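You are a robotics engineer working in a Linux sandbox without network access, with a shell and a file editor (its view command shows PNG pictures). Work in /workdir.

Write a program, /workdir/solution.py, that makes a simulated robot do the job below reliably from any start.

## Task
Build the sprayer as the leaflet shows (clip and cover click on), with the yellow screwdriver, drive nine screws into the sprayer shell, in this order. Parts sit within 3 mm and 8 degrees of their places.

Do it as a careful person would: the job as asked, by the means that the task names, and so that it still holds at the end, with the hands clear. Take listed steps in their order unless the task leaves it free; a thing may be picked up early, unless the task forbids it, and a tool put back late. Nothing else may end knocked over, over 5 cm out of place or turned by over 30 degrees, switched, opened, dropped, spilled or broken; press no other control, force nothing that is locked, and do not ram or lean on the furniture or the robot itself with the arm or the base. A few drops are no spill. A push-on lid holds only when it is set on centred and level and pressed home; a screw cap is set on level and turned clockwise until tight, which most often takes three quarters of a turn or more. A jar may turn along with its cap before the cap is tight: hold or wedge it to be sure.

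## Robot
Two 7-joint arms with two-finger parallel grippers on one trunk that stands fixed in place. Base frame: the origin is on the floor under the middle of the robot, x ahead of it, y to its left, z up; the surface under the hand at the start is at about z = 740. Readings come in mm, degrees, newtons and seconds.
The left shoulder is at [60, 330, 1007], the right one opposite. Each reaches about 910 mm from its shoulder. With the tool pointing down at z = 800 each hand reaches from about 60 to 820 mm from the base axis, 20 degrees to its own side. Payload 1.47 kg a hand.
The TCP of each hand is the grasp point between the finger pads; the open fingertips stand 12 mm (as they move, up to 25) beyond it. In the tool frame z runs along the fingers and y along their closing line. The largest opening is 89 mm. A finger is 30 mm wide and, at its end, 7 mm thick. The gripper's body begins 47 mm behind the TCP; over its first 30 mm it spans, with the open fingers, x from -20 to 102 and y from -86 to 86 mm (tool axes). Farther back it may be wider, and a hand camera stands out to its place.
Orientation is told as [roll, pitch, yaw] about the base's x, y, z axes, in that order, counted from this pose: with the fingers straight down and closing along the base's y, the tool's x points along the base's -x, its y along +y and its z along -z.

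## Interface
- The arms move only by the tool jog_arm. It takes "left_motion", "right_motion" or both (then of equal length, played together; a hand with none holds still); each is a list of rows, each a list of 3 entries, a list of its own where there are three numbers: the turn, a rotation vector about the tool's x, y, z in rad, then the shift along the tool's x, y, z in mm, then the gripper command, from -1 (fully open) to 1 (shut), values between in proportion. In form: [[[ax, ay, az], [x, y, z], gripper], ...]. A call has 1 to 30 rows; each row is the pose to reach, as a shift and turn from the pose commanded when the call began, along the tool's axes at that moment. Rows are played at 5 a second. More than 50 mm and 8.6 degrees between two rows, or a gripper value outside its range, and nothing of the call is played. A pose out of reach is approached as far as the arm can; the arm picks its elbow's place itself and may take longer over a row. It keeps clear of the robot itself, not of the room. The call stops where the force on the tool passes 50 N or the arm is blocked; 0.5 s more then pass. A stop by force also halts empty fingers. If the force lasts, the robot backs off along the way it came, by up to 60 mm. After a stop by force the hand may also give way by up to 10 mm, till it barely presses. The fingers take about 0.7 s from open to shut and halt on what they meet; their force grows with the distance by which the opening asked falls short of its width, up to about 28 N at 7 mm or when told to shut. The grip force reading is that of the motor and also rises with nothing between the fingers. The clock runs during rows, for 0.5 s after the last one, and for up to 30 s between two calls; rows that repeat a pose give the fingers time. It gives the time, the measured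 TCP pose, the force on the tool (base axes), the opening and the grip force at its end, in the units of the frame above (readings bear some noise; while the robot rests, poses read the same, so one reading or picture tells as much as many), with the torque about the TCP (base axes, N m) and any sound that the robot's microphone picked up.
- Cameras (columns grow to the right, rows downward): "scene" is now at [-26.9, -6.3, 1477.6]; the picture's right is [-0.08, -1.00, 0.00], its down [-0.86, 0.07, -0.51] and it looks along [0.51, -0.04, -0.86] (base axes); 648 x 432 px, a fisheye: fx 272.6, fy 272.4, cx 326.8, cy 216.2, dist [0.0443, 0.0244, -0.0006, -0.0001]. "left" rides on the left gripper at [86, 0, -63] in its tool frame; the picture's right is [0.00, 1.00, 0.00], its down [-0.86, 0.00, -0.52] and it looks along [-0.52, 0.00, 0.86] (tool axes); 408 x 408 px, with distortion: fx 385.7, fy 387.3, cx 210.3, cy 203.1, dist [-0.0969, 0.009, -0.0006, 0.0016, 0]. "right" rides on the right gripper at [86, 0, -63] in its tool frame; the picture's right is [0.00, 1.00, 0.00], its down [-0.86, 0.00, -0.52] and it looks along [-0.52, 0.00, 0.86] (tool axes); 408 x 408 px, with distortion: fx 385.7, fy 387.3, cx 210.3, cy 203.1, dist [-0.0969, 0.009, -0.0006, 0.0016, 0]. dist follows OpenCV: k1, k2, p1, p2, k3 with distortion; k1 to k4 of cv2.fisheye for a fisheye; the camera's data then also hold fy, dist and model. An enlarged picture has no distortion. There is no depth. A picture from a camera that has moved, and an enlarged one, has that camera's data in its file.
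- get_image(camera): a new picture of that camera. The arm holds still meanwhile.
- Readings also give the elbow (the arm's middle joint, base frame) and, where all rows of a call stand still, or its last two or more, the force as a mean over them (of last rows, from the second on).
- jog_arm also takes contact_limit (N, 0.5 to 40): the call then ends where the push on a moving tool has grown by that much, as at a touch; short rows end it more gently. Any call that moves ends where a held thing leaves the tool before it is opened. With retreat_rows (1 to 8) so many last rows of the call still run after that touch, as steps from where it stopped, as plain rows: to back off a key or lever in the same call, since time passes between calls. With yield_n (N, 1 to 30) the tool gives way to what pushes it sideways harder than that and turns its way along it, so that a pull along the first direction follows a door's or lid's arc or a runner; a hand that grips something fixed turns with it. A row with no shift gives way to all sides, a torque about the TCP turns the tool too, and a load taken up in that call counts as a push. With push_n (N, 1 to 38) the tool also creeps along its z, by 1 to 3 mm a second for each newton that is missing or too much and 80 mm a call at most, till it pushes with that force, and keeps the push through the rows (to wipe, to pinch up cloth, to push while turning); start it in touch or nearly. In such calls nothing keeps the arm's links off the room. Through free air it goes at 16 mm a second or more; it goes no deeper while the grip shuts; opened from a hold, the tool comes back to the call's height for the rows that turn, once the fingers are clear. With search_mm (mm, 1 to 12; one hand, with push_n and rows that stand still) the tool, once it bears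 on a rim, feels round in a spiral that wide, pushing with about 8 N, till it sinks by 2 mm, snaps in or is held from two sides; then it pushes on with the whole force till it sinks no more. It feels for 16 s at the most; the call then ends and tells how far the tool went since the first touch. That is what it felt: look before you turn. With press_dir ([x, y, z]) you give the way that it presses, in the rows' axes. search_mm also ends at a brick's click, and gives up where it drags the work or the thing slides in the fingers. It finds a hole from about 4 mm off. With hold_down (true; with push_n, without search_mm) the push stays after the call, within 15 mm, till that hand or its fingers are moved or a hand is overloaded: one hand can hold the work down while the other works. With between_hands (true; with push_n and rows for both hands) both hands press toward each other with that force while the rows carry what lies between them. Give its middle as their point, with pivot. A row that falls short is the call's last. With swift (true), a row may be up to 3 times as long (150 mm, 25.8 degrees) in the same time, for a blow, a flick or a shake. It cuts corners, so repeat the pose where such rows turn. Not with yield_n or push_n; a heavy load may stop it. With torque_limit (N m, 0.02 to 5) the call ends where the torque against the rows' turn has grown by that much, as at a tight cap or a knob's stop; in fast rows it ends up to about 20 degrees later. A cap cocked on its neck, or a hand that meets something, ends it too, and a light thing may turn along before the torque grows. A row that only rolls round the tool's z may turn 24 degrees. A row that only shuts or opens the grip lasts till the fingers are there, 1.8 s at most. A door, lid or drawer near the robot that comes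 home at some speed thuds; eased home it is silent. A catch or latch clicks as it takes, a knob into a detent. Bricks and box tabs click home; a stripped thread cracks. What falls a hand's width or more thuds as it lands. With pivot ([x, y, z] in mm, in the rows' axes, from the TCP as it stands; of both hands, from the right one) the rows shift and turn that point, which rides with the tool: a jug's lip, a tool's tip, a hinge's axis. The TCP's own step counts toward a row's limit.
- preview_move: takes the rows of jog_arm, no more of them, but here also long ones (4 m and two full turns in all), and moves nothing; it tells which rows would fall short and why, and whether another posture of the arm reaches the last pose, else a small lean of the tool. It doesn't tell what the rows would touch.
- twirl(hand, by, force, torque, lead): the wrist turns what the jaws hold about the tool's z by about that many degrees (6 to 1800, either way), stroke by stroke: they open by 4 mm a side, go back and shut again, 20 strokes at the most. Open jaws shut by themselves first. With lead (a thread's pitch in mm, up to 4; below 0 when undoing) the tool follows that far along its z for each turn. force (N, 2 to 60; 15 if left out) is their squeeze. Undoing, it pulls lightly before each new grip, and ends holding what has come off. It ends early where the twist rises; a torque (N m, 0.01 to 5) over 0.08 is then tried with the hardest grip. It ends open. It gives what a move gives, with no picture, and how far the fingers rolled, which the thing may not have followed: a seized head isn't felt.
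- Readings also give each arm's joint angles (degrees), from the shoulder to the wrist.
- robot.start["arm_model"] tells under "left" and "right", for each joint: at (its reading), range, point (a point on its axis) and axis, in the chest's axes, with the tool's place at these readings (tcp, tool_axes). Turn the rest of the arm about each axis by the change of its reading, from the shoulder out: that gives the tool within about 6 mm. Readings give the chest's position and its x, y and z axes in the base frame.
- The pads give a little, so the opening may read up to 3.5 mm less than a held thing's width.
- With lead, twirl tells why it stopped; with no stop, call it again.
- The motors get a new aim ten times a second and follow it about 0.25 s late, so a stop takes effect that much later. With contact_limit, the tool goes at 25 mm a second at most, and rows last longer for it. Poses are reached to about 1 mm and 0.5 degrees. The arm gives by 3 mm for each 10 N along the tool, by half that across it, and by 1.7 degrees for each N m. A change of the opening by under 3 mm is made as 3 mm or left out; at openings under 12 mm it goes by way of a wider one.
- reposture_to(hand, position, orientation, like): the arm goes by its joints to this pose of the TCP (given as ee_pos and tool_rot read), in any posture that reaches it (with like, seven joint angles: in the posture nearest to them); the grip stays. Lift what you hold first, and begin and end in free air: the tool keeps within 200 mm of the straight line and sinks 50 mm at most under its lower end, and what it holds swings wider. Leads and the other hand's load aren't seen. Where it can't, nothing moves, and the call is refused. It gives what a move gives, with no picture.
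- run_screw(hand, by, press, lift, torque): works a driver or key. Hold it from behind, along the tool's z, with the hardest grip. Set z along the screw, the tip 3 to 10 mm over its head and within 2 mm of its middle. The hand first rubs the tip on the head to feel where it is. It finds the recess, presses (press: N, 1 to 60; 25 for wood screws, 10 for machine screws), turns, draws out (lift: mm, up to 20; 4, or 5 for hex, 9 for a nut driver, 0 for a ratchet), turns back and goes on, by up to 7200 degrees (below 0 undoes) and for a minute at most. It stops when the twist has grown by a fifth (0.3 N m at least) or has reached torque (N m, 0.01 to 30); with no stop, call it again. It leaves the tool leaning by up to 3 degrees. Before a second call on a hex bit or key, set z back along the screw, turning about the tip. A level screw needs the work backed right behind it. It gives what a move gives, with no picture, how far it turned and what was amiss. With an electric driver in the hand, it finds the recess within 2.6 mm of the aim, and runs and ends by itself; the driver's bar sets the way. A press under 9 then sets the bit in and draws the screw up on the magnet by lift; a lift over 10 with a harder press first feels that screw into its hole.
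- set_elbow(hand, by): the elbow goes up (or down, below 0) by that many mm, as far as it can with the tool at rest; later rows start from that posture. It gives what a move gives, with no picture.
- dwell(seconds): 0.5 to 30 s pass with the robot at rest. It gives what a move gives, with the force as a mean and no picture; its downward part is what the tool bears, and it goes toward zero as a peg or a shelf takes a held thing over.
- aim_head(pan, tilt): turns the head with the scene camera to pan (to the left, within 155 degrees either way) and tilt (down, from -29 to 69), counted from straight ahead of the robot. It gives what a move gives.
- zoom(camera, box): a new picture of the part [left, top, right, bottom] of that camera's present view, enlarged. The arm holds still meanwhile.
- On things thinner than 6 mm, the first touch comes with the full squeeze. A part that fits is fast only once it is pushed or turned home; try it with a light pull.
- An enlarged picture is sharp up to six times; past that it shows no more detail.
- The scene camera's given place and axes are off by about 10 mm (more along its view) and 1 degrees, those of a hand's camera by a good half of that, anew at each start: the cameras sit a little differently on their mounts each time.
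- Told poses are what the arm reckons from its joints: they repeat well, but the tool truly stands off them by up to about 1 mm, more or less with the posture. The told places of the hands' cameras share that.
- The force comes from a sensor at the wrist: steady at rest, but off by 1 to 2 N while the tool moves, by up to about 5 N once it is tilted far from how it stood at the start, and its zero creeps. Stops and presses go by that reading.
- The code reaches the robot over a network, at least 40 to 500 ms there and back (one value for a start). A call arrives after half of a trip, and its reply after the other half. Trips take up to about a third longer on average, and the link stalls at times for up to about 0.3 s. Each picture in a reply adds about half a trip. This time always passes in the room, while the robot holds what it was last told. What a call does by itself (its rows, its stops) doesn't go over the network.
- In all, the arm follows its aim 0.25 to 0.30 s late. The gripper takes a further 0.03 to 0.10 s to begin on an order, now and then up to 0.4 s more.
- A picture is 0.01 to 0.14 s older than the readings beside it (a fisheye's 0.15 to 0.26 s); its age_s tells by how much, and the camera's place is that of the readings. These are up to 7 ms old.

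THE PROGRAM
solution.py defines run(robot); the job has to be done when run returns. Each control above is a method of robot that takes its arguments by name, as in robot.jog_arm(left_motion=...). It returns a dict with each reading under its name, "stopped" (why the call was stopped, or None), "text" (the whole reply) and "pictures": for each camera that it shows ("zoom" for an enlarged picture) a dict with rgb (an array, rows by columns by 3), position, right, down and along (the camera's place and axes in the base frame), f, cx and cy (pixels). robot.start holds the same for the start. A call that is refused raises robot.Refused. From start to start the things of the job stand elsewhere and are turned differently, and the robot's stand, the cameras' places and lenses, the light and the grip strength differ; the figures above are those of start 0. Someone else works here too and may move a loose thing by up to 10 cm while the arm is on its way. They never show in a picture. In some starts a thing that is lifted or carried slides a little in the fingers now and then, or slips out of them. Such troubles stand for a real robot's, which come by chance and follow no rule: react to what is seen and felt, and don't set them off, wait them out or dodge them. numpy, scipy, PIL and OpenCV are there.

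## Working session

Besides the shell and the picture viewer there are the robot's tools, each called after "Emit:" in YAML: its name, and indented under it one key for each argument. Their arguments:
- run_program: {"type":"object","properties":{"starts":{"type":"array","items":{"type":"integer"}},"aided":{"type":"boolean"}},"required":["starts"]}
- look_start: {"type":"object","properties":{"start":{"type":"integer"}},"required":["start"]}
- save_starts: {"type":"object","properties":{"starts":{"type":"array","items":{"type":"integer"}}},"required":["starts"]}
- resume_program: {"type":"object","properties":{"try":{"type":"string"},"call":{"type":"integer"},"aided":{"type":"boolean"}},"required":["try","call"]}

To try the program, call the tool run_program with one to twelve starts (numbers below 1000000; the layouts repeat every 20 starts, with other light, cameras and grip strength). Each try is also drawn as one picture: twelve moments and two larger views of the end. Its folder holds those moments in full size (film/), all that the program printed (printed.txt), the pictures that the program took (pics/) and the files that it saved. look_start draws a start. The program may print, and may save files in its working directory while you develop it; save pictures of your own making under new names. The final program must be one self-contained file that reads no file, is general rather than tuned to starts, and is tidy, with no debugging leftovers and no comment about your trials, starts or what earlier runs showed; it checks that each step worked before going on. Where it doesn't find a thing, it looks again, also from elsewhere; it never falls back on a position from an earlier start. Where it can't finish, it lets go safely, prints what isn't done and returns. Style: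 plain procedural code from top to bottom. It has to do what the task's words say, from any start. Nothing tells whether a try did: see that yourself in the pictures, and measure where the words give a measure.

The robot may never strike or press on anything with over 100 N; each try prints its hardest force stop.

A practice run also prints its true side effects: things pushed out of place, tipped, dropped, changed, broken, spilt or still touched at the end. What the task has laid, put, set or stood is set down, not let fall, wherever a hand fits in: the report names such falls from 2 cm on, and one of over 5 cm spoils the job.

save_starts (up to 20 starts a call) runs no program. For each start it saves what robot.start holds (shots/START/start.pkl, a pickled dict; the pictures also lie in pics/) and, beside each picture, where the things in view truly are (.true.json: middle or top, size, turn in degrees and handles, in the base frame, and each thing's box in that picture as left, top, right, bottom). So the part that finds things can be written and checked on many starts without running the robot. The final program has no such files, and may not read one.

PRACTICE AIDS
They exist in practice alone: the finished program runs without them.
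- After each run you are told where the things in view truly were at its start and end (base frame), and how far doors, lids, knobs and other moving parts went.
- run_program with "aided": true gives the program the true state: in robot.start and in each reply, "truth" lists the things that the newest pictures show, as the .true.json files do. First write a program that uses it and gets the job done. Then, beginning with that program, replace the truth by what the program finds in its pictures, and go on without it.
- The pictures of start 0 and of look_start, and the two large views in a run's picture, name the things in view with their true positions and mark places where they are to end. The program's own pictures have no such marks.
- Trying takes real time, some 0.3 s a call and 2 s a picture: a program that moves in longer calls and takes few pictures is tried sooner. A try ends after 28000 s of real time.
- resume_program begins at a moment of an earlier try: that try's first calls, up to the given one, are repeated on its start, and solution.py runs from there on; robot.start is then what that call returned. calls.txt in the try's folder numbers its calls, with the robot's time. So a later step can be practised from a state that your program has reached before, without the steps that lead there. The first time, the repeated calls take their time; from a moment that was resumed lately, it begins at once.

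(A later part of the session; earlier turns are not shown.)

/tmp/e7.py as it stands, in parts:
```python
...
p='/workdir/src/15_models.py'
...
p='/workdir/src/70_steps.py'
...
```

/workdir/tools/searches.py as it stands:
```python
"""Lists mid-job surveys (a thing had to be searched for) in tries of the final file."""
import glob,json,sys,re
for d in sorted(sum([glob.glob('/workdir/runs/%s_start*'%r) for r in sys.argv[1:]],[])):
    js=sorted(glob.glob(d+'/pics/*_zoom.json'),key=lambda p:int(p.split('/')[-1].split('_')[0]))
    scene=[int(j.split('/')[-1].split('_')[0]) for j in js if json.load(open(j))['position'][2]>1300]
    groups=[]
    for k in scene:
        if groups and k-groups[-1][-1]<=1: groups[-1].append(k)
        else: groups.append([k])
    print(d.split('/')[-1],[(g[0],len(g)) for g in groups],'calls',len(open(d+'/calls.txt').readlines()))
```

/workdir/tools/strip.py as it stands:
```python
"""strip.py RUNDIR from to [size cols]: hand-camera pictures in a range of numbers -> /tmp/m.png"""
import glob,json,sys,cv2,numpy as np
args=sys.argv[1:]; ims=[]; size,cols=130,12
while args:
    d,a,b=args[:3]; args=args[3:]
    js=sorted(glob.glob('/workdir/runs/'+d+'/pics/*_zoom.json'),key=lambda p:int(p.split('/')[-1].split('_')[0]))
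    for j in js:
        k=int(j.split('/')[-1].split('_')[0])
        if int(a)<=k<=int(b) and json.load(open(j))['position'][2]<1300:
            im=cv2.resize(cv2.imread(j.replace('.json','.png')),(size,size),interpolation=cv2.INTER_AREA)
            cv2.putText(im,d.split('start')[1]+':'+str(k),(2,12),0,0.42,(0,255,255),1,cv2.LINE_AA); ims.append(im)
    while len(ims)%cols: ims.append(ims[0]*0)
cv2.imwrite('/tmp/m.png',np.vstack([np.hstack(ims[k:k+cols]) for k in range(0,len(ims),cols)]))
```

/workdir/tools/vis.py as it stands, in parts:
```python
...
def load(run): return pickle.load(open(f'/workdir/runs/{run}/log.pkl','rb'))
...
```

```bash
cd /workdir; python tools/searches.py 063; python - <<'E'
import glob,json,numpy as np
d='runs/063_start502'
calls=[l.split() for l in open(d+'/calls.txt')]
js=sorted(glob.glob(d+'/pics/*.json'),key=lambda p:int(p.split('/')[-1].split('_')[0]))
pc=[c for c in calls if c[3] in('zoom','get_image')]
print(len(js),len(pc), js[:5])
print(json.load(open(js[10])))
js=js[3:]
for j,c in list(zip(js,pc)):
    if float(c[1])>1100:
        J=json.load(open(j)); print(j.split('/')[-1],c[0],c[1],np.round(J['position']),np.round(J['along'],2)) if J['position'][2]<1300 else None
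E
sed -n 1120,1234p runs/063_start502/calls.txt | awk '{printf "%s:%s:%s ",$1,$2,substr($4,1,4)}'
```

```text
063_start500 [(6, 11), (92, 10)] calls 746
063_start501 [(8, 11), (97, 5), (103, 5)] calls 820
063_start502 [(8, 11), (92, 10)] calls 1234
063_start503 [(8, 8), (17, 3), (99, 5), (105, 5), (358, 10)] calls 827
063_start504 [(7, 11), (94, 6), (101, 4)] calls 819
063_start505 [(6, 11), (94, 7), (102, 3), (159, 10)] calls 751
063_start506 [(9, 11), (99, 6), (106, 4)] calls 770
063_start507 [(6, 11), (94, 4), (99, 6)] calls 777
063_start508 [(6, 11), (94, 10)] calls 865
063_start509 [(7, 11), (92, 10), (249, 10), (275, 20), (312, 20), (346, 20), (383, 10)] calls 354
487 484 ['runs/063_start502/pics/000_left.json', 'runs/063_start502/pics/000_scene.json', 'runs/063_start502/pics/000_right.json', 'runs/063_start502/pics/007_scene.json', 'runs/063_start502/pics/008_zoom.json']
{'position': [-21.2, -0.1, 1483.2], 'right': [-0.0015, -1.0, 0.0], 'down': [-0.8192, 0.0012, -0.5736], 'along': [0.5736, -0.0009, -0.8192], 'f': 1682.6, 'cx': -144.5, 'cy': 673.8, 'age_s': 0.189}
800_zoom.json 747 1113.2 [527.  13. 972.] [-0.01  0.01 -1.  ]
802_zoom.json 749 1115.1 [422.  14. 975.] [ 0.  0. -1.]
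804_zoom.json 751 1117.3 [424.  84. 974.] [ 0.  0. -1.]
806_zoom.json 753 1119.8 [524.  84. 976.] [-0.    0.01 -1.  ]
808_zoom.json 755 1121.5 [542. 102. 976.] [-0.    0.01 -1.  ]
810_zoom.json 757 1123.4 [585. 101. 976.] [ 0.  0. -1.]
812_zoom.json 759 1125.3 [582.  13. 979.] [-0.  0. -1.]
814_zoom.json 761 1127.7 [584. -95. 976.] [-0.  0. -1.]
816_zoom.json 763 1130.0 [543. -97. 976.] [-0.  0. -1.]
819_zoom.json 766 1137.5 [660. -78. 935.] [ 0.52 -0.44 -0.73]
822_zoom.json 769 1146.5 [ 705. -330.  935.] [ 0.34  0.59 -0.73]
826_zoom.json 773 1164.5 [ 818. -269.  883.] [-0.07  0.49 -0.87]
835_zoom.json 781 1177.7 [523.  11. 973.] [-0.    0.01 -1.  ]
837_zoom.json 783 1179.4 [422.  15. 975.] [ 0.01  0.01 -1.  ]
839_zoom.json 785 1180.9 [423.  85. 975.] [ 0.01  0.   -1.  ]
841_zoom.json 787 1183.4 [523.  85. 975.] [ 0. -0. -1.]
843_zoom.json 789 1185.1 [543. 102. 977.] [-0.    0.01 -1.  ]
845_zoom.json 791 1186.8 [585. 100. 976.] [ 0.01  0.01 -1.  ]
847_zoom.json 793 1188.7 [583.  14. 979.] [-0.    0.01 -1.  ]
849_zoom.json 795 1190.5 [584. -97. 976.] [-0.    0.01 -1.  ]
851_zoom.json 797 1192.8 [544. -97. 976.] [ 0.  0. -1.]
854_zoom.json 800 1200.7 [659. -78. 935.] [ 0.53 -0.44 -0.73]
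857_zoom.json 803 1209.6 [ 704. -330.  936.] [ 0.34  0.59 -0.73]
859_zoom.json 805 1228.1 [ 817. -278.  890.] [ 0.03  0.46 -0.89]
865_zoom.json 810 1238.0 [523.  11. 975.] [ 0. -0. -1.]
869_zoom.json 814 1242.6 [423.  14. 975.] [ 0.    0.01 -1.  ]
871_zoom.json 816 1244.1 [424.  85. 975.] [-0.    0.01 -1.  ]
873_zoom.json 818 1245.8 [525.  84. 975.] [-0.    0.01 -1.  ]
875_zoom.json 820 1247.9 [543. 102. 976.] [-0. -0. -1.]
877_zoom.json 822 1249.5 [586. 101. 976.] [-0.    0.01 -1.  ]
879_zoom.json 824 1251.2 [582.  13. 979.] [ 0.01  0.01 -1.  ]
881_zoom.json 826 1253.7 [584. -96. 977.] [ 0.    0.01 -1.  ]
883_zoom.json 828 1256.0 [543. -98. 976.] [-0.  0. -1.]
886_zoom.json 831 1264.5 [660. -79. 940.] [ 0.53 -0.44 -0.73]
889_zoom.json 834 1274.2 [ 706. -331.  935.] [ 0.33  0.59 -0.73]
892_zoom.json 837 1291.6 [ 815. -274.  890.] [ 0.03  0.46 -0.89]
902_zoom.json 846 1305.7 [524.  11. 976.] [ 0.  0. -1.]
904_zoom.json 848 1308.1 [423.  15. 976.] [ 0.  0. -1.]
906_zoom.json 850 1309.8 [424.  86. 975.] [ 0.  0. -1.]
908_zoom.json 852 1311.5 [525.  84. 975.] [-0.  0. -1.]
910_zoom.json 854 1312.9 [543. 101. 977.] [ 0.  0. -1.]
912_zoom.json 856 1314.5 [585. 101. 976.] [-0.  0. -1.]
914_zoom.json 858 1317.1 [583.  14. 980.] [ 0.  0. -1.]
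916_zoom.json 860 1318.9 [583. -97. 976.] [ 0.  0. -1.]
918_zoom.json 862 1321.2 [543. -97. 977.] [ 0.  0. -1.]
921_zoom.json 865 1328.8 [661. -79. 936.] [ 0.53 -0.44 -0.73]
924_zoom.json 868 1337.8 [ 704. -331.  935.] [ 0.34  0.6  -0.73]
927_zoom.json 871 1357.0 [ 815. -274.  890.] [ 0.03  0.46 -0.89]
937_zoom.json 880 1371.1 [524.  12. 977.] [ 0.  0. -1.]
939_zoom.json 882 1373.5 [423.  14. 975.] [ 0.  0. -1.]
941_zoom.json 884 1375.1 [424.  85. 975.] [-0.    0.01 -1.  ]
943_zoom.json 886 1376.9 [525.  84. 975.] [-0.    0.01 -1.  ]
945_zoom.json 888 1378.2 [543. 102. 977.] [ 0. -0. -1.]
947_zoom.json 890 1380.7 [585. 101. 976.] [ 0.01  0.   -1.  ]
949_zoom.json 892 1382.5 [583.  13. 980.] [-0.    0.01 -1.  ]
951_zoom.json 894 1384.2 [584. -96. 977.] [ 0.  0. -1.]
953_zoom.json 896 1385.8 [542. -96. 976.] [ 0.  0. -1.]
956_zoom.json 899 1395.0 [659. -78. 937.] [ 0.52 -0.44 -0.73]
959_zoom.json 902 1404.8 [ 705. -330.  935.] [ 0.34  0.6  -0.73]
961_zoom.json 904 1421.4 [ 820. -276.  875.] [-0.08  0.58 -0.81]
967_zoom.json 910 1433.5 [525.  10. 975.] [-0.  0. -1.]
969_zoom.json 912 1435.2 [424.  15. 975.] [ 0.  0. -1.]
971_zoom.json 914 1436.7 [424.  86. 975.] [-0.  0. -1.]
974_zoom.json 916 1439.2 [523.  84. 976.] [-0.  0. -1.]
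976_zoom.json 918 1440.7 [543. 102. 976.] [-0.  0. -1.]
978_zoom.json 920 1442.4 [584. 100. 976.] [ 0.01  0.01 -1.  ]
980_zoom.json 922 1444.1 [583.  12. 979.] [ 0.  0. -1.]
982_zoom.json 924 1445.8 [584. -97. 977.] [ 0.  0. -1.]
984_zoom.json 926 1448.1 [544. -96. 976.] [ 0.  0. -1.]
987_zoom.json 929 1456.0 [658. -77. 933.] [ 0.52 -0.44 -0.73]
990_zoom.json 932 1465.8 [ 705. -330.  936.] [ 0.34  0.59 -0.73]
992_zoom.json 934 1483.0 [ 819. -278.  872.] [-0.07  0.58 -0.81]
999_zoom.json 941 1497.4 [522.  10. 975.] [ 0.    0.01 -1.  ]
1001_zoom.json 943 1499.9 [422.  14. 975.] [-0.  0. -1.]
1003_zoom.json 945 1501.4 [423.  84. 975.] [-0.  0. -1.]
1005_zoom.json 947 1503.9 [523.  85. 975.] [-0.    0.01 -1.  ]
1007_zoom.json 949 1505.2 [542. 102. 976.] [-0.    0.01 -1.  ]
1009_zoom.json 951 1507.1 [585. 102. 976.] [ 0. -0. -1.]
1011_zoom.json 953 1508.8 [583.  14. 979.] [ 0.  0. -1.]
1013_zoom.json 955 1510.5 [584. -97. 976.] [ 0.  0. -1.]
1015_zoom.json 957 1512.8 [543. -96. 977.] [ 0.  0. -1.]
1019_zoom.json 960 1521.1 [661. -78. 936.] [ 0.52 -0.44 -0.73]
1022_zoom.json 963 1530.8 [ 705. -330.  935.] [ 0.34  0.59 -0.73]
1025_zoom.json 966 1550.1 [ 816. -280.  873.] [-0.03  0.6  -0.8 ]
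1040_zoom.json 981 1580.7 [247. -91. 950.] [ 0.86  0.32 -0.39]
1041_zoom.json 982 1580.8 [247. -91. 950.] [ 0.86  0.32 -0.39]
1047_zoom.json 988 1591.6 [560. 220. 915.] [-0.16 -0.91 -0.39]
1048_zoom.json 989 1591.6 [560. 220. 915.] [-0.16 -0.91 -0.39]
1052_zoom.json 992 1601.6 [551. -69. 997.] [-0.29  0.81 -0.52]
1059_zoom.json 999 1610.0 [229.   9. 950.] [ 0.92  0.   -0.39]
1060_zoom.json 1000 1610.1 [229.   9. 950.] [ 0.92  0.   -0.39]
1066_zoom.json 1006 1620.0 [561. 220. 916.] [-0.16 -0.91 -0.39]
1067_zoom.json 1007 1620.1 [561. 220. 916.] [-0.16 -0.91 -0.39]
1070_zoom.json 1010 1629.5 [550. -68. 998.] [-0.29  0.8  -0.52]
1075_zoom.json 1015 1634.5 [551. -67. 998.] [-0.29  0.8  -0.52]
1078_zoom.json 1018 1639.0 [247. -89. 948.] [ 0.87  0.32 -0.39]
1079_zoom.json 1019 1639.1 [247. -89. 948.] [ 0.87  0.32 -0.39]
1085_zoom.json 1025 1650.4 [560. 221. 916.] [-0.16 -0.91 -0.39]
1086_zoom.json 1026 1650.5 [560. 221. 916.] [-0.16 -0.91 -0.39]
1089_zoom.json 1029 1659.9 [551. -68. 998.] [-0.29  0.8  -0.52]
1094_zoom.json 1034 1665.0 [551. -68. 997.] [-0.29  0.8  -0.52]
1099_zoom.json 1039 1670.2 [550. -68. 997.] [-0.29  0.8  -0.52]
1104_zoom.json 1044 1675.2 [551. -68. 997.] [-0.29  0.8  -0.52]
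1109_zoom.json 1049 1680.2 [551. -68. 998.] [-0.29  0.8  -0.52]
1113_zoom.json 1052 1683.8 [228.  10. 950.] [ 0.92  0.   -0.39]
1114_zoom.json 1053 1683.9 [228.  10. 950.] [ 0.92  0.   -0.39]
1119_zoom.json 1058 1691.9 [247. -92. 951.] [ 0.86  0.32 -0.39]
1120_zoom.json 1059 1692.0 [247. -92. 951.] [ 0.86  0.32 -0.39]
1125_zoom.json 1064 1702.3 [560. 221. 916.] [-0.16 -0.91 -0.39]
1126_zoom.json 1065 1702.4 [560. 221. 916.] [-0.16 -0.91 -0.39]
1129_zoom.json 1068 1714.1 [551. -68. 998.] [-0.29  0.8  -0.52]
1134_zoom.json 1073 1719.1 [551. -67. 998.] [-0.29  0.8  -0.52]
1141_zoom.json 1080 1729.3 [247. -90. 949.] [ 0.86  0.32 -0.39]
1142_zoom.json 1081 1729.4 [247. -90. 949.] [ 0.86  0.32 -0.39]
1148_zoom.json 1087 1740.0 [560. 220. 914.] [-0.15 -0.91 -0.39]
1149_zoom.json 1088 1740.1 [559. 220. 914.] [-0.15 -0.91 -0.39]
1152_zoom.json 1091 1749.5 [550. -67. 997.] [-0.29  0.8  -0.52]
1157_zoom.json 1096 1754.6 [550. -67. 998.] [-0.29  0.8  -0.52]
1162_zoom.json 1101 1759.6 [551. -68. 998.] [-0.29  0.8  -0.52]
1167_zoom.json 1106 1764.6 [551. -67. 998.] [-0.29  0.8  -0.52]
1172_zoom.json 1111 1769.7 [550. -67. 997.] [-0.29  0.8  -0.52]
1178_zoom.json 1116 1774.7 [551. -68. 998.] [-0.29  0.8  -0.52]
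1183_zoom.json 1121 1779.7 [551. -68. 997.] [-0.29  0.8  -0.52]
1188_zoom.json 1126 1784.8 [550. -68. 998.] [-0.29  0.8  -0.52]
1193_zoom.json 1131 1789.8 [551. -67. 997.] [-0.29  0.8  -0.52]
1198_zoom.json 1136 1795.0 [550. -68. 998.] [-0.29  0.81 -0.52]
1203_zoom.json 1141 1800.1 [550. -68. 998.] [-0.3   0.81 -0.51]
1208_zoom.json 1146 1805.1 [550. -68. 998.] [-0.29  0.8  -0.52]
1228_zoom.json 1166 1849.3 [527.  12. 974.] [-0.    0.01 -1.  ]
1230_zoom.json 1168 1851.9 [422.  14. 974.] [ 0.  0. -1.]
1232_zoom.json 1170 1853.5 [423.  85. 974.] [-0. -0. -1.]
1234_zoom.json 1172 1856.1 [524.  85. 975.] [-0.  0. -1.]
1236_zoom.json 1174 1857.5 [543. 101. 976.] [-0.  0. -1.]
1238_zoom.json 1176 1859.4 [586. 102. 977.] [ 0.  0. -1.]
1240_zoom.json 1178 1861.2 [583.  13. 979.] [ 0.  0. -1.]
1242_zoom.json 1180 1863.0 [584. -96. 976.] [ 0.    0.01 -1.  ]
1244_zoom.json 1182 1865.4 [543. -96. 976.] [ 0.  0. -1.]
1248_zoom.json 1185 1871.5 [ 358. -206. 1005.] [-0.11 -0.68 -0.73]
1250_zoom.json 1187 1875.0 [ 488. -428. 1005.] [-0.64  0.24 -0.73]
1253_zoom.json 1190 1897.1 [ 331. -371. 1118.] [ 0.  0. -1.]
1258_zoom.json 1195 1910.1 [524.  11. 975.] [-0.  0. -1.]
1260_zoom.json 1197 1911.9 [423.  16. 975.] [-0.  0. -1.]
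1262_zoom.json 1199 1913.5 [423.  86. 975.] [ 0.  0. -1.]
1264_zoom.json 1201 1915.4 [524.  85. 975.] [-0.  0. -1.]
1266_zoom.json 1203 1917.2 [543. 101. 977.] [ 0.    0.01 -1.  ]
1268_zoom.json 1205 1919.0 [585. 101. 976.] [ 0.01  0.   -1.  ]
1270_zoom.json 1207 1920.8 [584.  14. 979.] [ 0.  0. -1.]
1272_zoom.json 1209 1922.8 [583. -97. 975.] [ 0.  0. -1.]
1274_zoom.json 1211 1924.5 [542. -96. 976.] [ 0.  0. -1.]
1277_zoom.json 1214 1931.8 [ 374. -595.  926.] [-0.69  0.   -0.73]
1280_zoom.json 1217 1937.0 [ 177. -760.  927.] [ 0.12  0.68 -0.73]
1282_zoom.json 1219 1955.0 [ 207. -596. 1118.] [-0.  0. -1.]
1284_zoom.json 1221 1958.2 [ -94. -688.  926.] [ 0.64 -0.24 -0.73]
1120:1779.7:jog_ 1121:1779.7:zoom 1122:1780.6:jog_ 1123:1782.5:jog_ 1124:1783.5:jog_ 1125:1784.7:jog_ 1126:1784.8:zoom 1127:1785.6:jog_ 1128:1787.6:jog_ 1129:1788.5:jog_ 1130:1789.7:jog_ 1131:1789.8:zoom 1132:1790.6:jog_ 1133:1792.6:jog_ 1134:1793.6:jog_ 1135:1795.0:jog_ 1136:1795.0:zoom 1137:1795.9:jog_ 1138:1797.8:jog_ 1139:1798.8:jog_ 1140:1800.0:jog_ 1141:1800.1:zoom 1142:1800.9:jog_ 1143:1802.9:jog_ 1144:1803.8:jog_ 1145:1805.0:jog_ 1146:1805.1:zoom 1147:1805.9:jog_ 1148:1807.9:jog_ 1149:1808.9:jog_ 1150:1809.9:jog_ 1151:1812.0:jog_ 1152:1812.8:repo 1153:1816.1:jog_ 1154:1821.1:repo 1155:1823.2:jog_ 1156:1824.2:repo 1157:1826.9:jog_ 1158:1827.8:repo 1159:1833.2:jog_ 1160:1837.2:jog_ 1161:1838.6:jog_ 1162:1839.8:jog_ 1163:1840.5:jog_ 1164:1845.2:jog_ 1165:1849.2:jog_ 1166:1849.3:zoom 1167:1851.8:jog_ 1168:1851.9:zoom 1169:1853.4:jog_ 1170:1853.5:zoom 1171:1856.0:jog_ 1172:1856.1:zoom 1173:1857.4:jog_ 1174:1857.5:zoom 1175:1859.3:jog_ 1176:1859.4:zoom 1177:1861.2:jog_ 1178:1861.2:zoom 1179:1863.0:jog_ 1180:1863.0:zoom 1181:1865.3:jog_ 1182:1865.4:zoom 1183:1869.6:jog_ 1184:1871.4:jog_ 1185:1871.5:zoom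 1186:1874.9:jog_ 1187:1875.0:zoom 1188:1894.4:jog_ 1189:1897.0:jog_ 1190:1897.1:zoom 1191:1899.7:jog_ 1192:1904.5:jog_ 1193:1906.5:jog_ 1194:1910.0:jog_ 1195:1910.1:zoom 1196:1911.8:jog_ 1197:1911.9:zoom 1198:1913.4:jog_ 1199:1913.5:zoom 1200:1915.4:jog_ 1201:1915.4:zoom 1202:1917.2:jog_ 1203:1917.2:zoom 1204:1919.0:jog_ 1205:1919.0:zoom 1206:1920.7:jog_ 1207:1920.8:zoom 1208:1922.7:jog_ 1209:1922.8:zoom 1210:1924.4:jog_ 1211:1924.5:zoom 1212:1928.7:jog_ 1213:1931.7:jog_ 1214:1931.8:zoom 1215:1933.5:repo 1216:1936.9:jog_ 1217:1937.0:zoom 1218:1955.0:jog_ 1219:1955.0:zoom 1220:1958.2:jog_ 1221:1958.2:zoom 1222:1959.8:jog_ 1223:1962.2:jog_ 1224:1964.0:jog_ 1225:1965.2:jog_ 1226:1966.3:jog_ 1227:1967.4:jog_ 1228:1968.4:jog_ 1229:1969.5:jog_ 1230:1970.5:jog_ 1231:1971.6:jog_ 1232:1972.7:jog_ 1233:1973.8:jog_ 1234:1975.0:jog_ 
```

```bash
cd /workdir; cat > tools/pick.py <<'E'
"""pick.py RUNDIR size cols n n n ...: given pictures -> /tmp/m.png"""
import sys,cv2,numpy as np,glob
d,size,cols=sys.argv[1],int(sys.argv[2]),int(sys.argv[3]); ims=[]
for k in sys.argv[4:]:
    f=glob.glob('/workdir/runs/%s/pics/%03d_*.png'%(d,int(k)))[0]
    im=cv2.resize(cv2.imread(f),(size,size),interpolation=cv2.INTER_AREA)
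    cv2.putText(im,k,(2,14),0,0.5,(0,255,255),1,cv2.LINE_AA); ims.append(im)
while len(ims)%cols: ims.append(ims[0]*0)
cv2.imwrite('/tmp/m.png',np.vstack([np.hstack(ims[k:k+cols]) for k in range(0,len(ims),cols)]))
E
python tools/pick.py 063_start502 300 5 819 822 826 854 857 859 892 927 961 992 1019 1022 1025 1041 1048 1052 1060 1067 1070 1129; sed -n 766,812p runs/063_start502/calls.txt | awk '{printf "%s:%s:%s ",$1,$2,substr($4,1,4)}'; echo; sed -n 960,982p runs/063_start502/calls.txt | awk '{printf "%s:%s:%s ",$1,$2,substr($4,1,4)}'
```

```text
766:1137.5:zoom 767:1142.2:jog_ 768:1146.5:jog_ 769:1146.5:zoom 770:1159.5:jog_ 771:1161.5:repo 772:1164.5:jog_ 773:1164.5:zoom 774:1165.4:jog_ 775:1166.2:jog_ 776:1167.1:jog_ 777:1168.4:jog_ 778:1169.5:jog_ 779:1174.2:jog_ 780:1177.6:jog_ 781:1177.7:zoom 782:1179.3:jog_ 783:1179.4:zoom 784:1180.8:jog_ 785:1180.9:zoom 786:1183.3:jog_ 787:1183.4:zoom 788:1185.0:jog_ 789:1185.1:zoom 790:1186.7:jog_ 791:1186.8:zoom 792:1188.6:jog_ 793:1188.7:zoom 794:1190.4:jog_ 795:1190.5:zoom 796:1192.7:jog_ 797:1192.8:zoom 798:1196.8:jog_ 799:1200.6:jog_ 800:1200.7:zoom 801:1205.4:jog_ 802:1209.5:jog_ 803:1209.6:zoom 804:1228.0:jog_ 805:1228.1:zoom 806:1229.1:jog_ 807:1229.9:jog_ 808:1234.5:jog_ 809:1238.0:jog_ 810:1238.0:zoom 811:1239.3:jog_ 812:1241.3:repo 
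960:1521.1:zoom 961:1526.6:jog_ 962:1530.8:jog_ 963:1530.8:zoom 964:1546.8:repo 965:1550.0:jog_ 966:1550.1:zoom 967:1551.8:jog_ 968:1553.4:jog_ 969:1554.3:jog_ 970:1555.9:jog_ 971:1556.9:jog_ 972:1558.0:jog_ 973:1561.2:jog_ 974:1563.0:repo 975:1565.0:jog_ 976:1568.6:jog_ 977:1573.7:repo 978:1577.1:jog_ 979:1577.3:prev 980:1580.7:jog_ 981:1580.7:zoom 982:1580.8:zoom 
```

View /tmp/m.png

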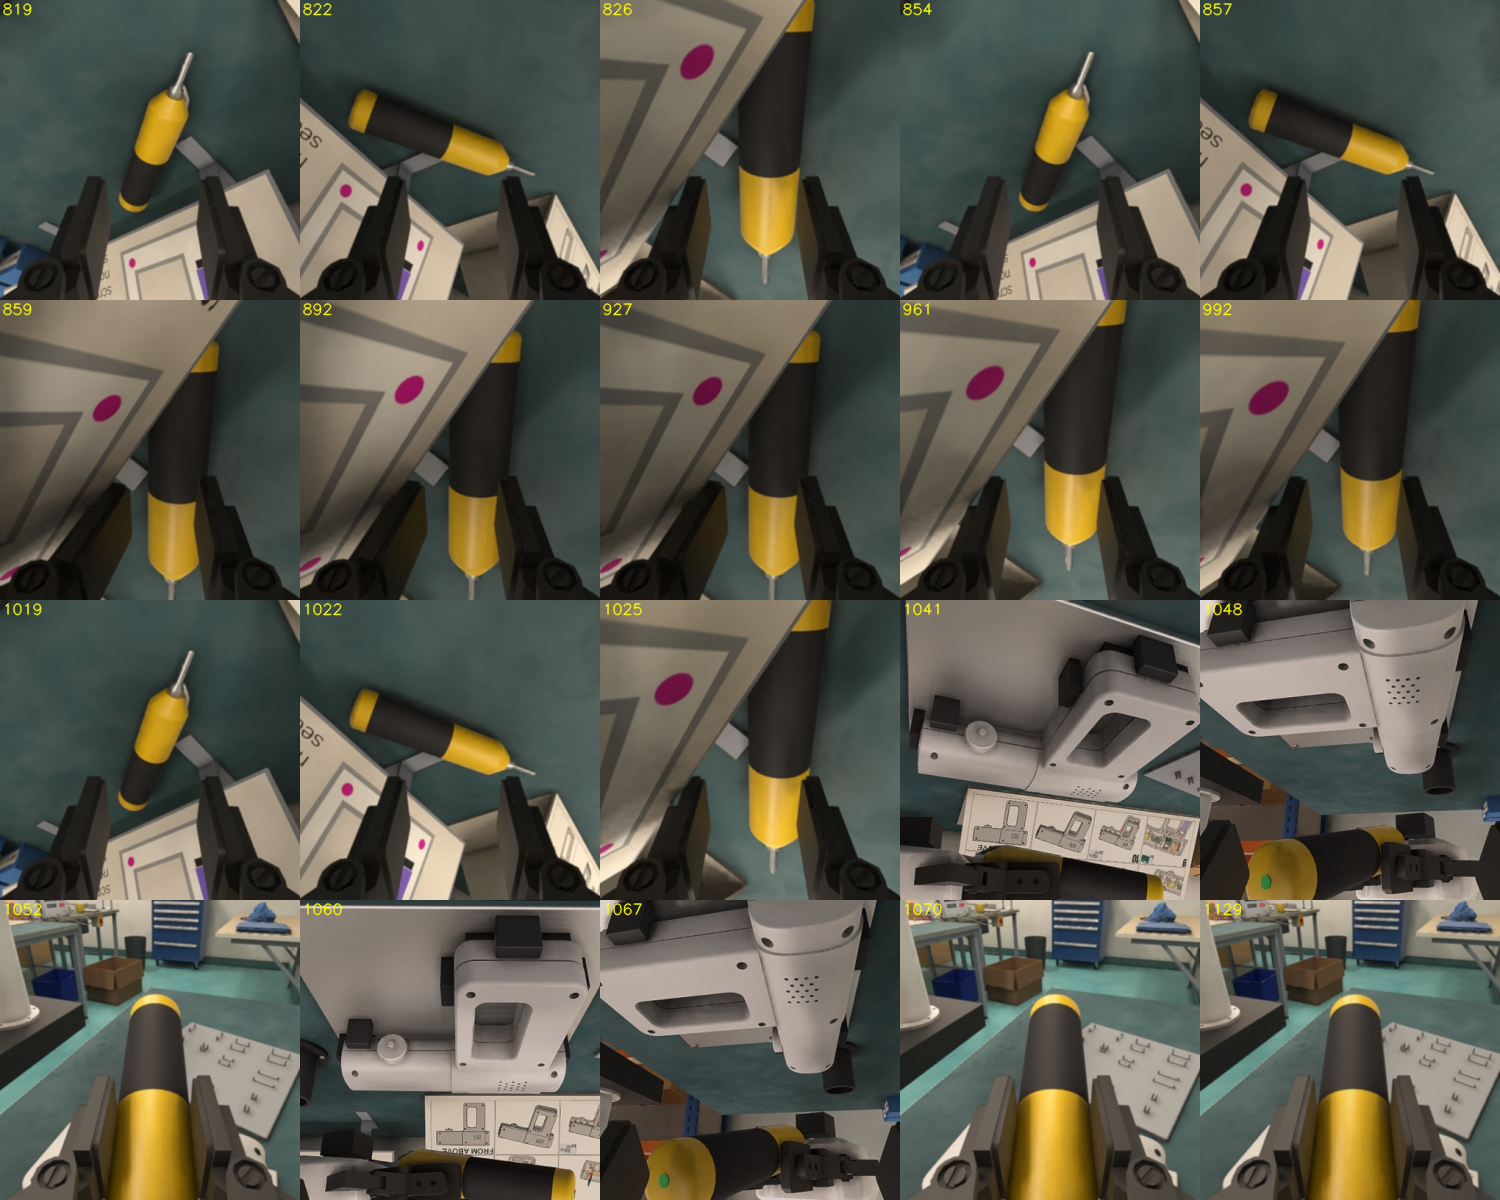

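```bash
cd /workdir; python tools/strip.py 063_start509 200 400; python - <<'E'
import cv2
print(cv2.imread('/tmp/m.png').shape)
E
```

```text
(390, 1560, 3)
```

View /tmp/m.png

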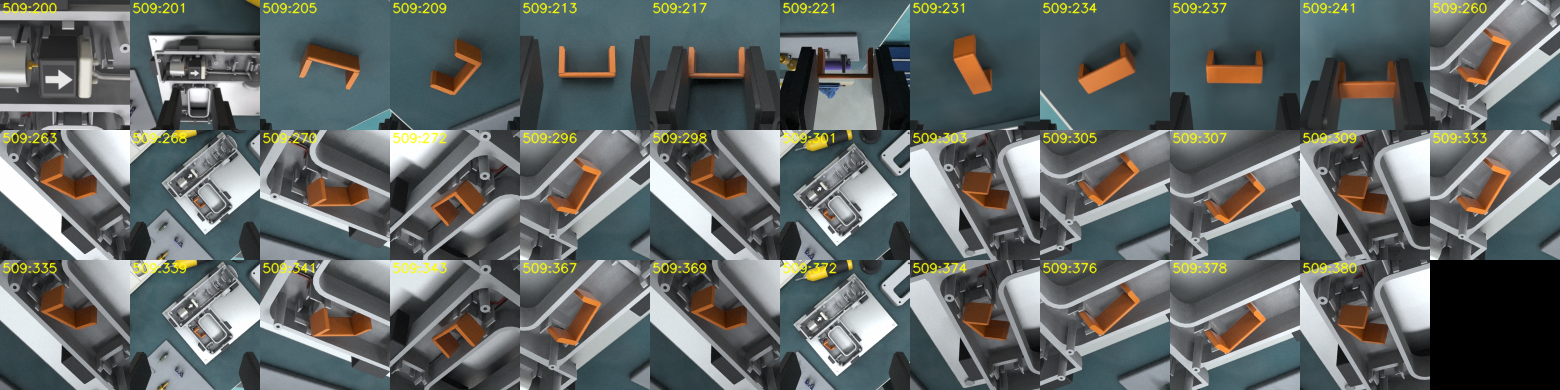

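```bash
cd /workdir; python tools/pick.py 063_start509 400 4 241 260 263 268 270 272 303 305; sed -n 205,245p runs/063_start509/calls.txt | awk '{printf "%s:%s:%s ",$1,$2,substr($4,1,4)}'; cat src/50_bench.py
```

```text
205:299.5:jog_ 206:299.6:zoom 207:303.8:jog_ 208:305.4:jog_ 209:305.5:zoom 210:306.5:jog_ 211:307.9:jog_ 212:308.9:jog_ 213:309.1:zoom 214:310.2:jog_ 215:314.5:jog_ 216:315.6:jog_ 217:316.6:jog_ 218:317.5:jog_ 219:322.0:jog_ 220:322.1:zoom 221:322.2:zoom 222:322.4:zoom 223:322.6:zoom 224:322.8:zoom 225:322.9:zoom 226:323.1:zoom 227:323.3:zoom 228:323.4:zoom 229:323.6:zoom 230:328.3:jog_ 231:328.4:zoom 232:332.8:jog_ 233:332.9:zoom 234:363.3:jog_ 235:365.2:repo 236:366.9:jog_ 237:367.0:zoom 238:369.5:jog_ 239:369.6:zoom 240:373.1:jog_ 241:373.2:zoom 242:405.0:jog_ 243:405.1:zoom 244:405.2:zoom 245:405.4:zoom 

# ---------------------------------------------------------------- what stands on the bench

MAP_CORNER, MAP_CELL = np.array([150.0, -800.0]), 2.0


def fill(grid, cells, value):
    cv2.fillConvexPoly(grid, cv2.convexHull(np.round(cells[:, ::-1] * 8).astype(np.int32)), float(value), cv2.LINE_8, 3)


def map_cells():
    return np.stack(np.meshgrid(*map(np.arange, state["tall"].shape), indexing="ij"), -1) * MAP_CELL + MAP_CORNER


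def colour_chart(views, colour, height):
    """For each cell of the map, how much what shows there at a height looks like a colour."""
    points, charts = np.dstack([map_cells(), np.full(state["tall"].shape, height)]), []
    for view in views:
        pixels, smooth = project(view, points).astype(np.float32), cv2.GaussianBlur(view["rgb"], (0, 0), 1.5)
        charts.append(cv2.remap(likeness(smooth, colour), pixels[..., 0], pixels[..., 1], cv2.INTER_LINEAR))
    return np.max(charts, axis=0).astype(np.float32)


def stencil(pieces, yaw):
    """A filter that takes the mean of a chart over the footprint of some pieces, turned by a yaw."""
    mask = np.zeros((241, 241), np.float32)
    for piece in pieces:
        fill(mask, apply(turn(Z, yaw), piece["corners"])[:, :2] / MAP_CELL + 120, 1)
    return mask / mask.sum()


def peak(chart, height, yaw):
    """The highest score of a chart, and the pose that it stands for."""
    return chart.max(), shift(*MAP_CORNER + MAP_CELL * np.array(np.unravel_index(chart.argmax(), chart.shape)), height) @ turn(Z, yaw)


def find_nest(views):
    """The pose of the nest, by its black stops on a light plate: exactly that of the shell where that lies in it."""
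    black, light, shell = colour_chart(views, "black", TABLE + 22), colour_chart(views, "light", TABLE + 6), state["things"]["shell"]
    found = []
    for yaw in heading(shell[:3, 0]) + np.arange(0, 360, 3):
        plate, stops = stencil(SHAPES["nest"][:1], yaw), stencil(STOPS, yaw)
        found.append(peak(cv2.filter2D(black, -1, stops - plate) * cv2.filter2D(light, -1, plate), TABLE + SHELL_MIDDLE, yaw))
    score, pose = ranked(found)[0]
    say("found nest", score, pose[:3, 3], heading(pose[:3, 0]), np.array(gap(pose, shell)), "next", max(s for s, p in found if gap(p, pose)[1] > 10))
    close = gap(pose, shell)[0] < 20 and gap(pose, shell)[1] < 2
    return levelled(shell) if close or score < 0.55 and max(gap(shell, levelled(shell))) < 0.01 else pose


def leaflet_heights(paper):
    """How high the leaflet stands over each cell of the map. It is a tent, and its foot shows as the straight front edge of the paper."""
    width, depth, height = LEAFLET
    foot, about = ([block("light", (-margin, 24), (-width / 2 - margin, width / 2 + margin), (0, 1))] for margin in (0, 24))
    score, pose = ranked([peak(cv2.filter2D(paper, -1, stencil(foot, yaw) - stencil(about, yaw), borderType=cv2.BORDER_CONSTANT), 0, yaw)
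                          for yaw in np.arange(-30, 30.1, 0.5)])[0]
    say("found leaflet", score, apply(pose, [depth / 2, 0, 0]), heading(pose[:3, 0]) - 90)
    behind, aside = np.moveaxis((map_cells() - pose[:2, 3]) @ pose[:2, :2], -1, 0)
    return np.clip(8 + behind * 2 * height / depth, 0, height + 8) * (np.abs(aside) < width / 2 + 6) * (score > 0.25)


def map_bench(views):
    """Marks the bare bench, and takes whatever else is large and not yet known for something tall.

    Paper counts as the sloping leaflet, and the back of the bench, where signs stand, is out of bounds.
    """
    shape, cells, nest = state["tall"].shape, map_cells(), state["things"]["nest"]
    bare, paper = ((colour_chart(views, colour, TABLE) > 0.5).astype(np.uint8) for colour in ("table", "light"))
    bare = cv2.morphologyEx(bare, cv2.MORPH_OPEN, np.ones((3, 3)))
    known = np.zeros(shape, np.uint8)
    for name, pose in state["things"].items():
        for piece in SHAPES[name]:
            shadow = on_level(views[0], project(views[0], apply(pose, piece["corners"])), TABLE)
            fill(known, (shadow[:, :2] - MAP_CORNER) / MAP_CELL, 1)
    known = cv2.dilate(known, np.ones((7, 7)))
    unknown = cv2.morphologyEx(1 - (bare | known), cv2.MORPH_OPEN, np.ones((25, 25)))
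    unknown[np.cumsum(cv2.erode(bare, np.ones((9, 9))) * (cells[..., 0] > nest[0, 3] - 100), 0) == 0] = 0
    foot = np.where(cv2.blur(paper * unknown * 1.0, (41, 41)) > 0.6 * cv2.blur(unknown * 1.0, (41, 41)), 8, 70)
    tall = unknown * np.minimum(foot + 2.8 * MAP_CELL * cv2.distanceTransform(unknown, cv2.DIST_L2, 5), 280)
    back = cells[..., 0] > min(nest[0, 3] + 350, cells[-3, 0, 0])
    tall = np.maximum(tall, leaflet_heights((unknown * (foot < 70) * ~back).astype(np.float32)))
    state["tall"] = (TABLE + np.where(back, 350, tall)).astype(np.float32)
    sides = [state["things"][name][1, 3] for name in {"nest", "board"} & set(state["things"])]
    band = (cells[..., 1] > min(sides) - 400) & (cells[..., 1] < max(sides) + 150)
    patches = cv2.connectedComponents(bare * band, connectivity=4)[1]
    beside = patches[(cv2.dilate(known, np.ones((5, 5))) > 0) & (patches > 0)]
    if not len(beside):
        raise Trouble("the bench was not made out")
    state["bare"] = patches == np.bincount(beside).argmax()


def heights(centre, reach, cell, without=()):
    """A map about a point of how high things stand: the grid, its corner and its cell."""
    count, corner = int(2 * reach / cell), centre[:2] - reach
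    grid = np.full((count, count), TABLE, np.float32)
    tops = [apply(pose, piece["corners"]) for name, pose in state["things"].items() if name not in without
            for piece in SHAPES[name]]
    for corners in sorted(tops, key=lambda corners: corners[:, 2].max()):
        fill(grid, (corners[:, :2] - corner) / cell, corners[:, 2].max())
    into = np.column_stack([np.eye(2) * MAP_CELL / cell, ((MAP_CORNER - corner) / cell)[::-1]])
    return np.maximum(grid, cv2.warpAffine(state["tall"], into, (count, count), borderMode=cv2.BORDER_REPLICATE)), corner, cell


def widened(chart, by):
    size = 2 * int(round(by / chart[2])) + 1
    return cv2.dilate(chart[0], cv2.getStructuringElement(cv2.MORPH_ELLIPSE, (size, size))), *chart[1:]


def height_at(chart, points):
    grid, corner, cell = chart
    index = np.clip((points[..., :2] - corner) / cell + 0.5, 0, len(grid) - 1).astype(int)
    return grid[index[..., 0], index[..., 1]]


def clearance(chart, poses, points):
    """For each pose, how far above the map the lowest of the points that ride with it stays."""
    out = []
    for first in range(0, len(poses), 500):
        some = poses[first:first + 500].astype(np.float32)
        placed = points.astype(np.float32) @ some[:, :3, :3].transpose(0, 2, 1) + some[:, None, :3, 3]
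        out.append((placed[..., 2] - height_at(chart, placed)).min(1))
    return np.concatenate(out + [[]])


def skin(xs, ys, zs, step):
    """Points on the faces of a box."""
    grid = np.stack(np.meshgrid(*(np.linspace(a, b, int(np.ceil(abs(b - a) / step)) + 1) for a, b in (xs, ys, zs))), -1)
    inner = np.zeros(grid.shape[:3], bool)
    inner[1:-1, 1:-1, 1:-1] = True
    return grid[~inner]


def finger_points(width, opening):
    """Points about the room that the fingers sweep between two openings, counted from the middle of their tips."""
    rim = [(x, 0) for x in np.linspace(0, 11.5, 6)] + [(13.3, -0.5), (14.5, -1.7)] + [(15, -z) for z in np.arange(3.5, 36, 2.6)]
    step = [(x, -11) for x in (0, 2.7, 5.4, 8)] + [(8, -z) for z in np.arange(14, 36, 3)]
    outer = opening / 2 + 7
    half = [(x, y, z) for x, z in rim for y in np.linspace(width / 2 + 1, outer, 6)]
    half += [(x, outer + y, z) for x, z in step for y in (2.2, 4.4, 6.5)]
    return np.vstack([np.array(half) * [a, b, 1] for a in (-1, 1) for b in (-1, 1)])


def body_points(opening):
    """Points on the gripper behind its fingers, on its camera and on the wrist, in the tool's frame."""
    knuckle, link = opening / 2 + 18, min(opening / 2 + 50, 86)
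    return np.vstack([skin(*box, 11) for box in (
        ((-15, 15), (-knuckle, knuckle), (-16, -36)), ((-8, 8), (-link, link), (-36, -50)), ((-22, 34), (-54, 54), (-44, -82)),
        ((-58, 39), (-54, 54), (-82, -185)), ((76, 113), (-14, 14), (-65, -100)), ((-58, 58), (-58, 58), (-185, -300)))])


def headroom(poses, points, without=(), margin=7):
    """For each pose, how far the points that ride with it stay above everything that is within a margin of them."""
    poses = np.array(poses).reshape(-1, 4, 4)
    low, high = poses[:, :2, 3].min(0), poses[:, :2, 3].max(0)
    return clearance(widened(heights((low + high) / 2, (high - low).max() / 2 + 330, 3, without), margin), poses, points)


def room_for(hand, poses, margin=7):
    """The headroom of a hand as it is now, with its fingers and its load."""
    opening = float(reading(hand, "gripper_width"))
    points = [body_points(opening), finger_points(opening, opening)[::9] + [0, 0, 25]]
    if state[hand]["load"]:
        corners = corners_of(SHAPES[state[hand]["load"]["name"]])
        points.append(apply(inverse(state[hand]["load"]["hold"]), skin(*zip(corners.min(0), corners.max(0)), 10)))
    return headroom(poses, np.vstack(points), (), margin) - (state[hand]["load"] or {}).get("sag", 0)


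def neighbours(name, pose):
    """The pieces of other things that may hide a thing at a pose, as bodies for casting rays."""
    bodies = []
    for thing, where in state["things"].items():
        middle, reach = apply(inverse(where), pose[:3, 3]), span(name) / 2 + 20
        pieces = [piece for piece in SHAPES[thing] if thing != name and (
            np.abs(np.clip(middle, piece["corners"].min(0), piece["corners"].max(0)) - middle)[:2] < reach).all()]
        bodies += [(pieces, where)] if pieces else []
    return bodies


def support_level(point):
    """The height of what a thing at this point would lie on."""
    levels = [TABLE]
    for name in {"board", "nest"} & set(state["things"]):
        pose, corners = state["things"][name], SHAPES[name][0]["corners"]
        local = apply(inverse(pose), point)[:2]
        if (local > corners.min(0)[:2]).all() and (local < corners.max(0)[:2]).all():
            levels.append(apply(pose, corners)[:, 2].max())
    return max(levels)


def unrolled(name, pose):
    """The same pose of a round thing, turned about its own axis so that its z is up as far as can be."""
    if name not in ROLL_AXES or abs(pose[2, :3] @ ROLL_AXES[name]) > 0.9:
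        return pose
    axis = ROLL_AXES[name]
    up = pose[2, :3] - axis * (pose[2, :3] @ axis)
    return pose @ turn(axis, np.degrees(np.arctan2(np.cross(Z, up) @ axis, up[2])))


def merit_of(name, pose, views, freedom, reaches):
    """Fits a thing to the views from a pose. Returns the merit, 2 at the very best, and the fitted pose."""
    others = neighbours(name, pose)
    pose, share = refine(SHAPES[name], pose, views, np.array(freedom, float), others, reaches)
    lowest = min(apply(pose, corners_of(SHAPES[name])), key=lambda corner: corner[2])
    sunk = min(support_level(pose[:3, 3]), support_level(lowest)) - lowest[2]
    return share + judge(name, pose, views, others) - 0.1 * max(0, sunk - 1.5), unrolled(name, pose)


def best_fit(name, views, point, reach, lies, level=None):
    """The merit and the pose of a thing that lies near a point in one of the given ways."""
    level = support_level(point) if level is None else level
    tries = []
    for lie in lies:
        poses = [resting(name, turn(Z, yaw) @ lie, point, level) for yaw in range(0, 360, 18)]
        found = ranked(search(name, views[0], point, reach, poses, neighbours(name, poses[0]) if name not in HANDLES else ()))
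        tries += [found[0]] + [pair for pair in found if gap(pair[1], found[0][1])[1] > 50][:1]
    freedom, reaches = ((3, 3, 15, 6, 6, 1.5), 1.3 * WIDE) if views[0]["camera"] == "scene" else ((8, 8, 15, 6, 6, 4), WIDE)
    return ranked([merit_of(name, pose, views, freedom, reaches) for _, pose in ranked(tries)[:8]])[0]


def tumbled_fit(name, views, point, reach):
    """The merit and the pose of a thing that may lie anyhow near a point."""
    turns = [turn(vector) for vector in Rotation.random(700, 0).as_rotvec()]
    found = distinct(name, search_in_depth(name, views, point, reach, [shift(point) @ pose for pose in turns]), 14)
    fits = []
    for _, pose in found:
        close = [pose] + [pose @ turn(0.13 * rotation_vector(step)) for step in turns[:40]]
        pose = search_in_depth(name, views, pose[:3, 3], 0.2 * span(name), close)[0][1]
        fits.append(merit_of(name, pose, views, (15, 15, 15, 6, 6, 6), WIDE))
    return ranked(fits + [merit_of(name, pose, views, (8, 8, 8, 4, 4, 4), WIDE[1:]) for _, pose in ranked(fits)[:3]])[0]


def places_of(name, views, near=None, level=None):
    """Yields poses at which a thing seems to lie in the pictures from the head, the likely ones first."""
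    if name in MARKS:
        yield from places_by_marks(name, views, 5)
        return
    chart = heights(np.array([600, 0]), 800, 3, [thing for thing in state["things"] if thing not in FIXTURES or thing == name])
    spots = [(point, view) for point, view in colour_spots(name, views) if height_at(chart, point) < TABLE + 25][:30]
    if near is not None:
        spots.sort(key=lambda spot: np.linalg.norm(spot[0] - near) > 130)
    doubtful = []
    for point, view in spots[:16]:
        merit, pose = best_fit(name, [view], point, max(18, 0.4 * span(name)), LIES[name][:1] if level else LIES[name], level)
        if height_at(widened(chart, 5), pose[:3, 3]) < TABLE + 22:
            say("found", name, merit, pose[:3, 3])
            if merit > (1.25 if name == "holder" else 1.45):
                yield pose
            elif merit > 0.8:
                doubtful.append((merit, pose))
    yield from [pose for _, pose in ranked(doubtful)[:3]]


def place_board(board, views):
    """Fits the parts board, with the parts that are still on it, to the pictures from the head."""
    kit = SHAPES["board"][:1] + [solid(piece["colour"], piece["corners"] + CRADLES[name])
                                 for name in state["cradled"] for piece in SHAPES[name]]
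    board = shift(board[0, 3], board[1, 3], TABLE + 6) @ turn(Z, heading(board[:3, 0]))
    board, _ = refine(kit, board, views, [0.01, 0.01, 5, 9, 9, 0.01], reaches=(10, 7, 4, 3, 2, 1.4))
    state["things"].update({name: board @ shift(CRADLES[name]) for name in state["cradled"]}, board=board)


def note_place(name, views, level=None):
    near = state["things"].pop(name)[:3, 3] if name in state["things"] else None
    pose = next(places_of(name, views, near, level), None)
    if pose is not None:
        state["things"][name] = pose


def take_stock():
    """Finds everything that the job still needs, and maps the rest of the bench."""
    views = survey()
    if "nest" not in state["things"]:
        state["first survey"] = views
        state["things"]["nest"] = find_nest(views)
    for name in ("cover", "driver", "holder"):
        if name not in state["done"]:
            note_place(name, views)
    if "cell" in state["cradled"]:
        note_place("cell", views, TABLE + 8)
        if "cell" in state["things"]:
            place_board(state["things"]["cell"] @ inverse(shift(CRADLES["cell"])), views)
    map_bench(views)
    for name in ("clip", "switch", "head"):
        if name not in state["done"]:
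            note_place(name, views)
```

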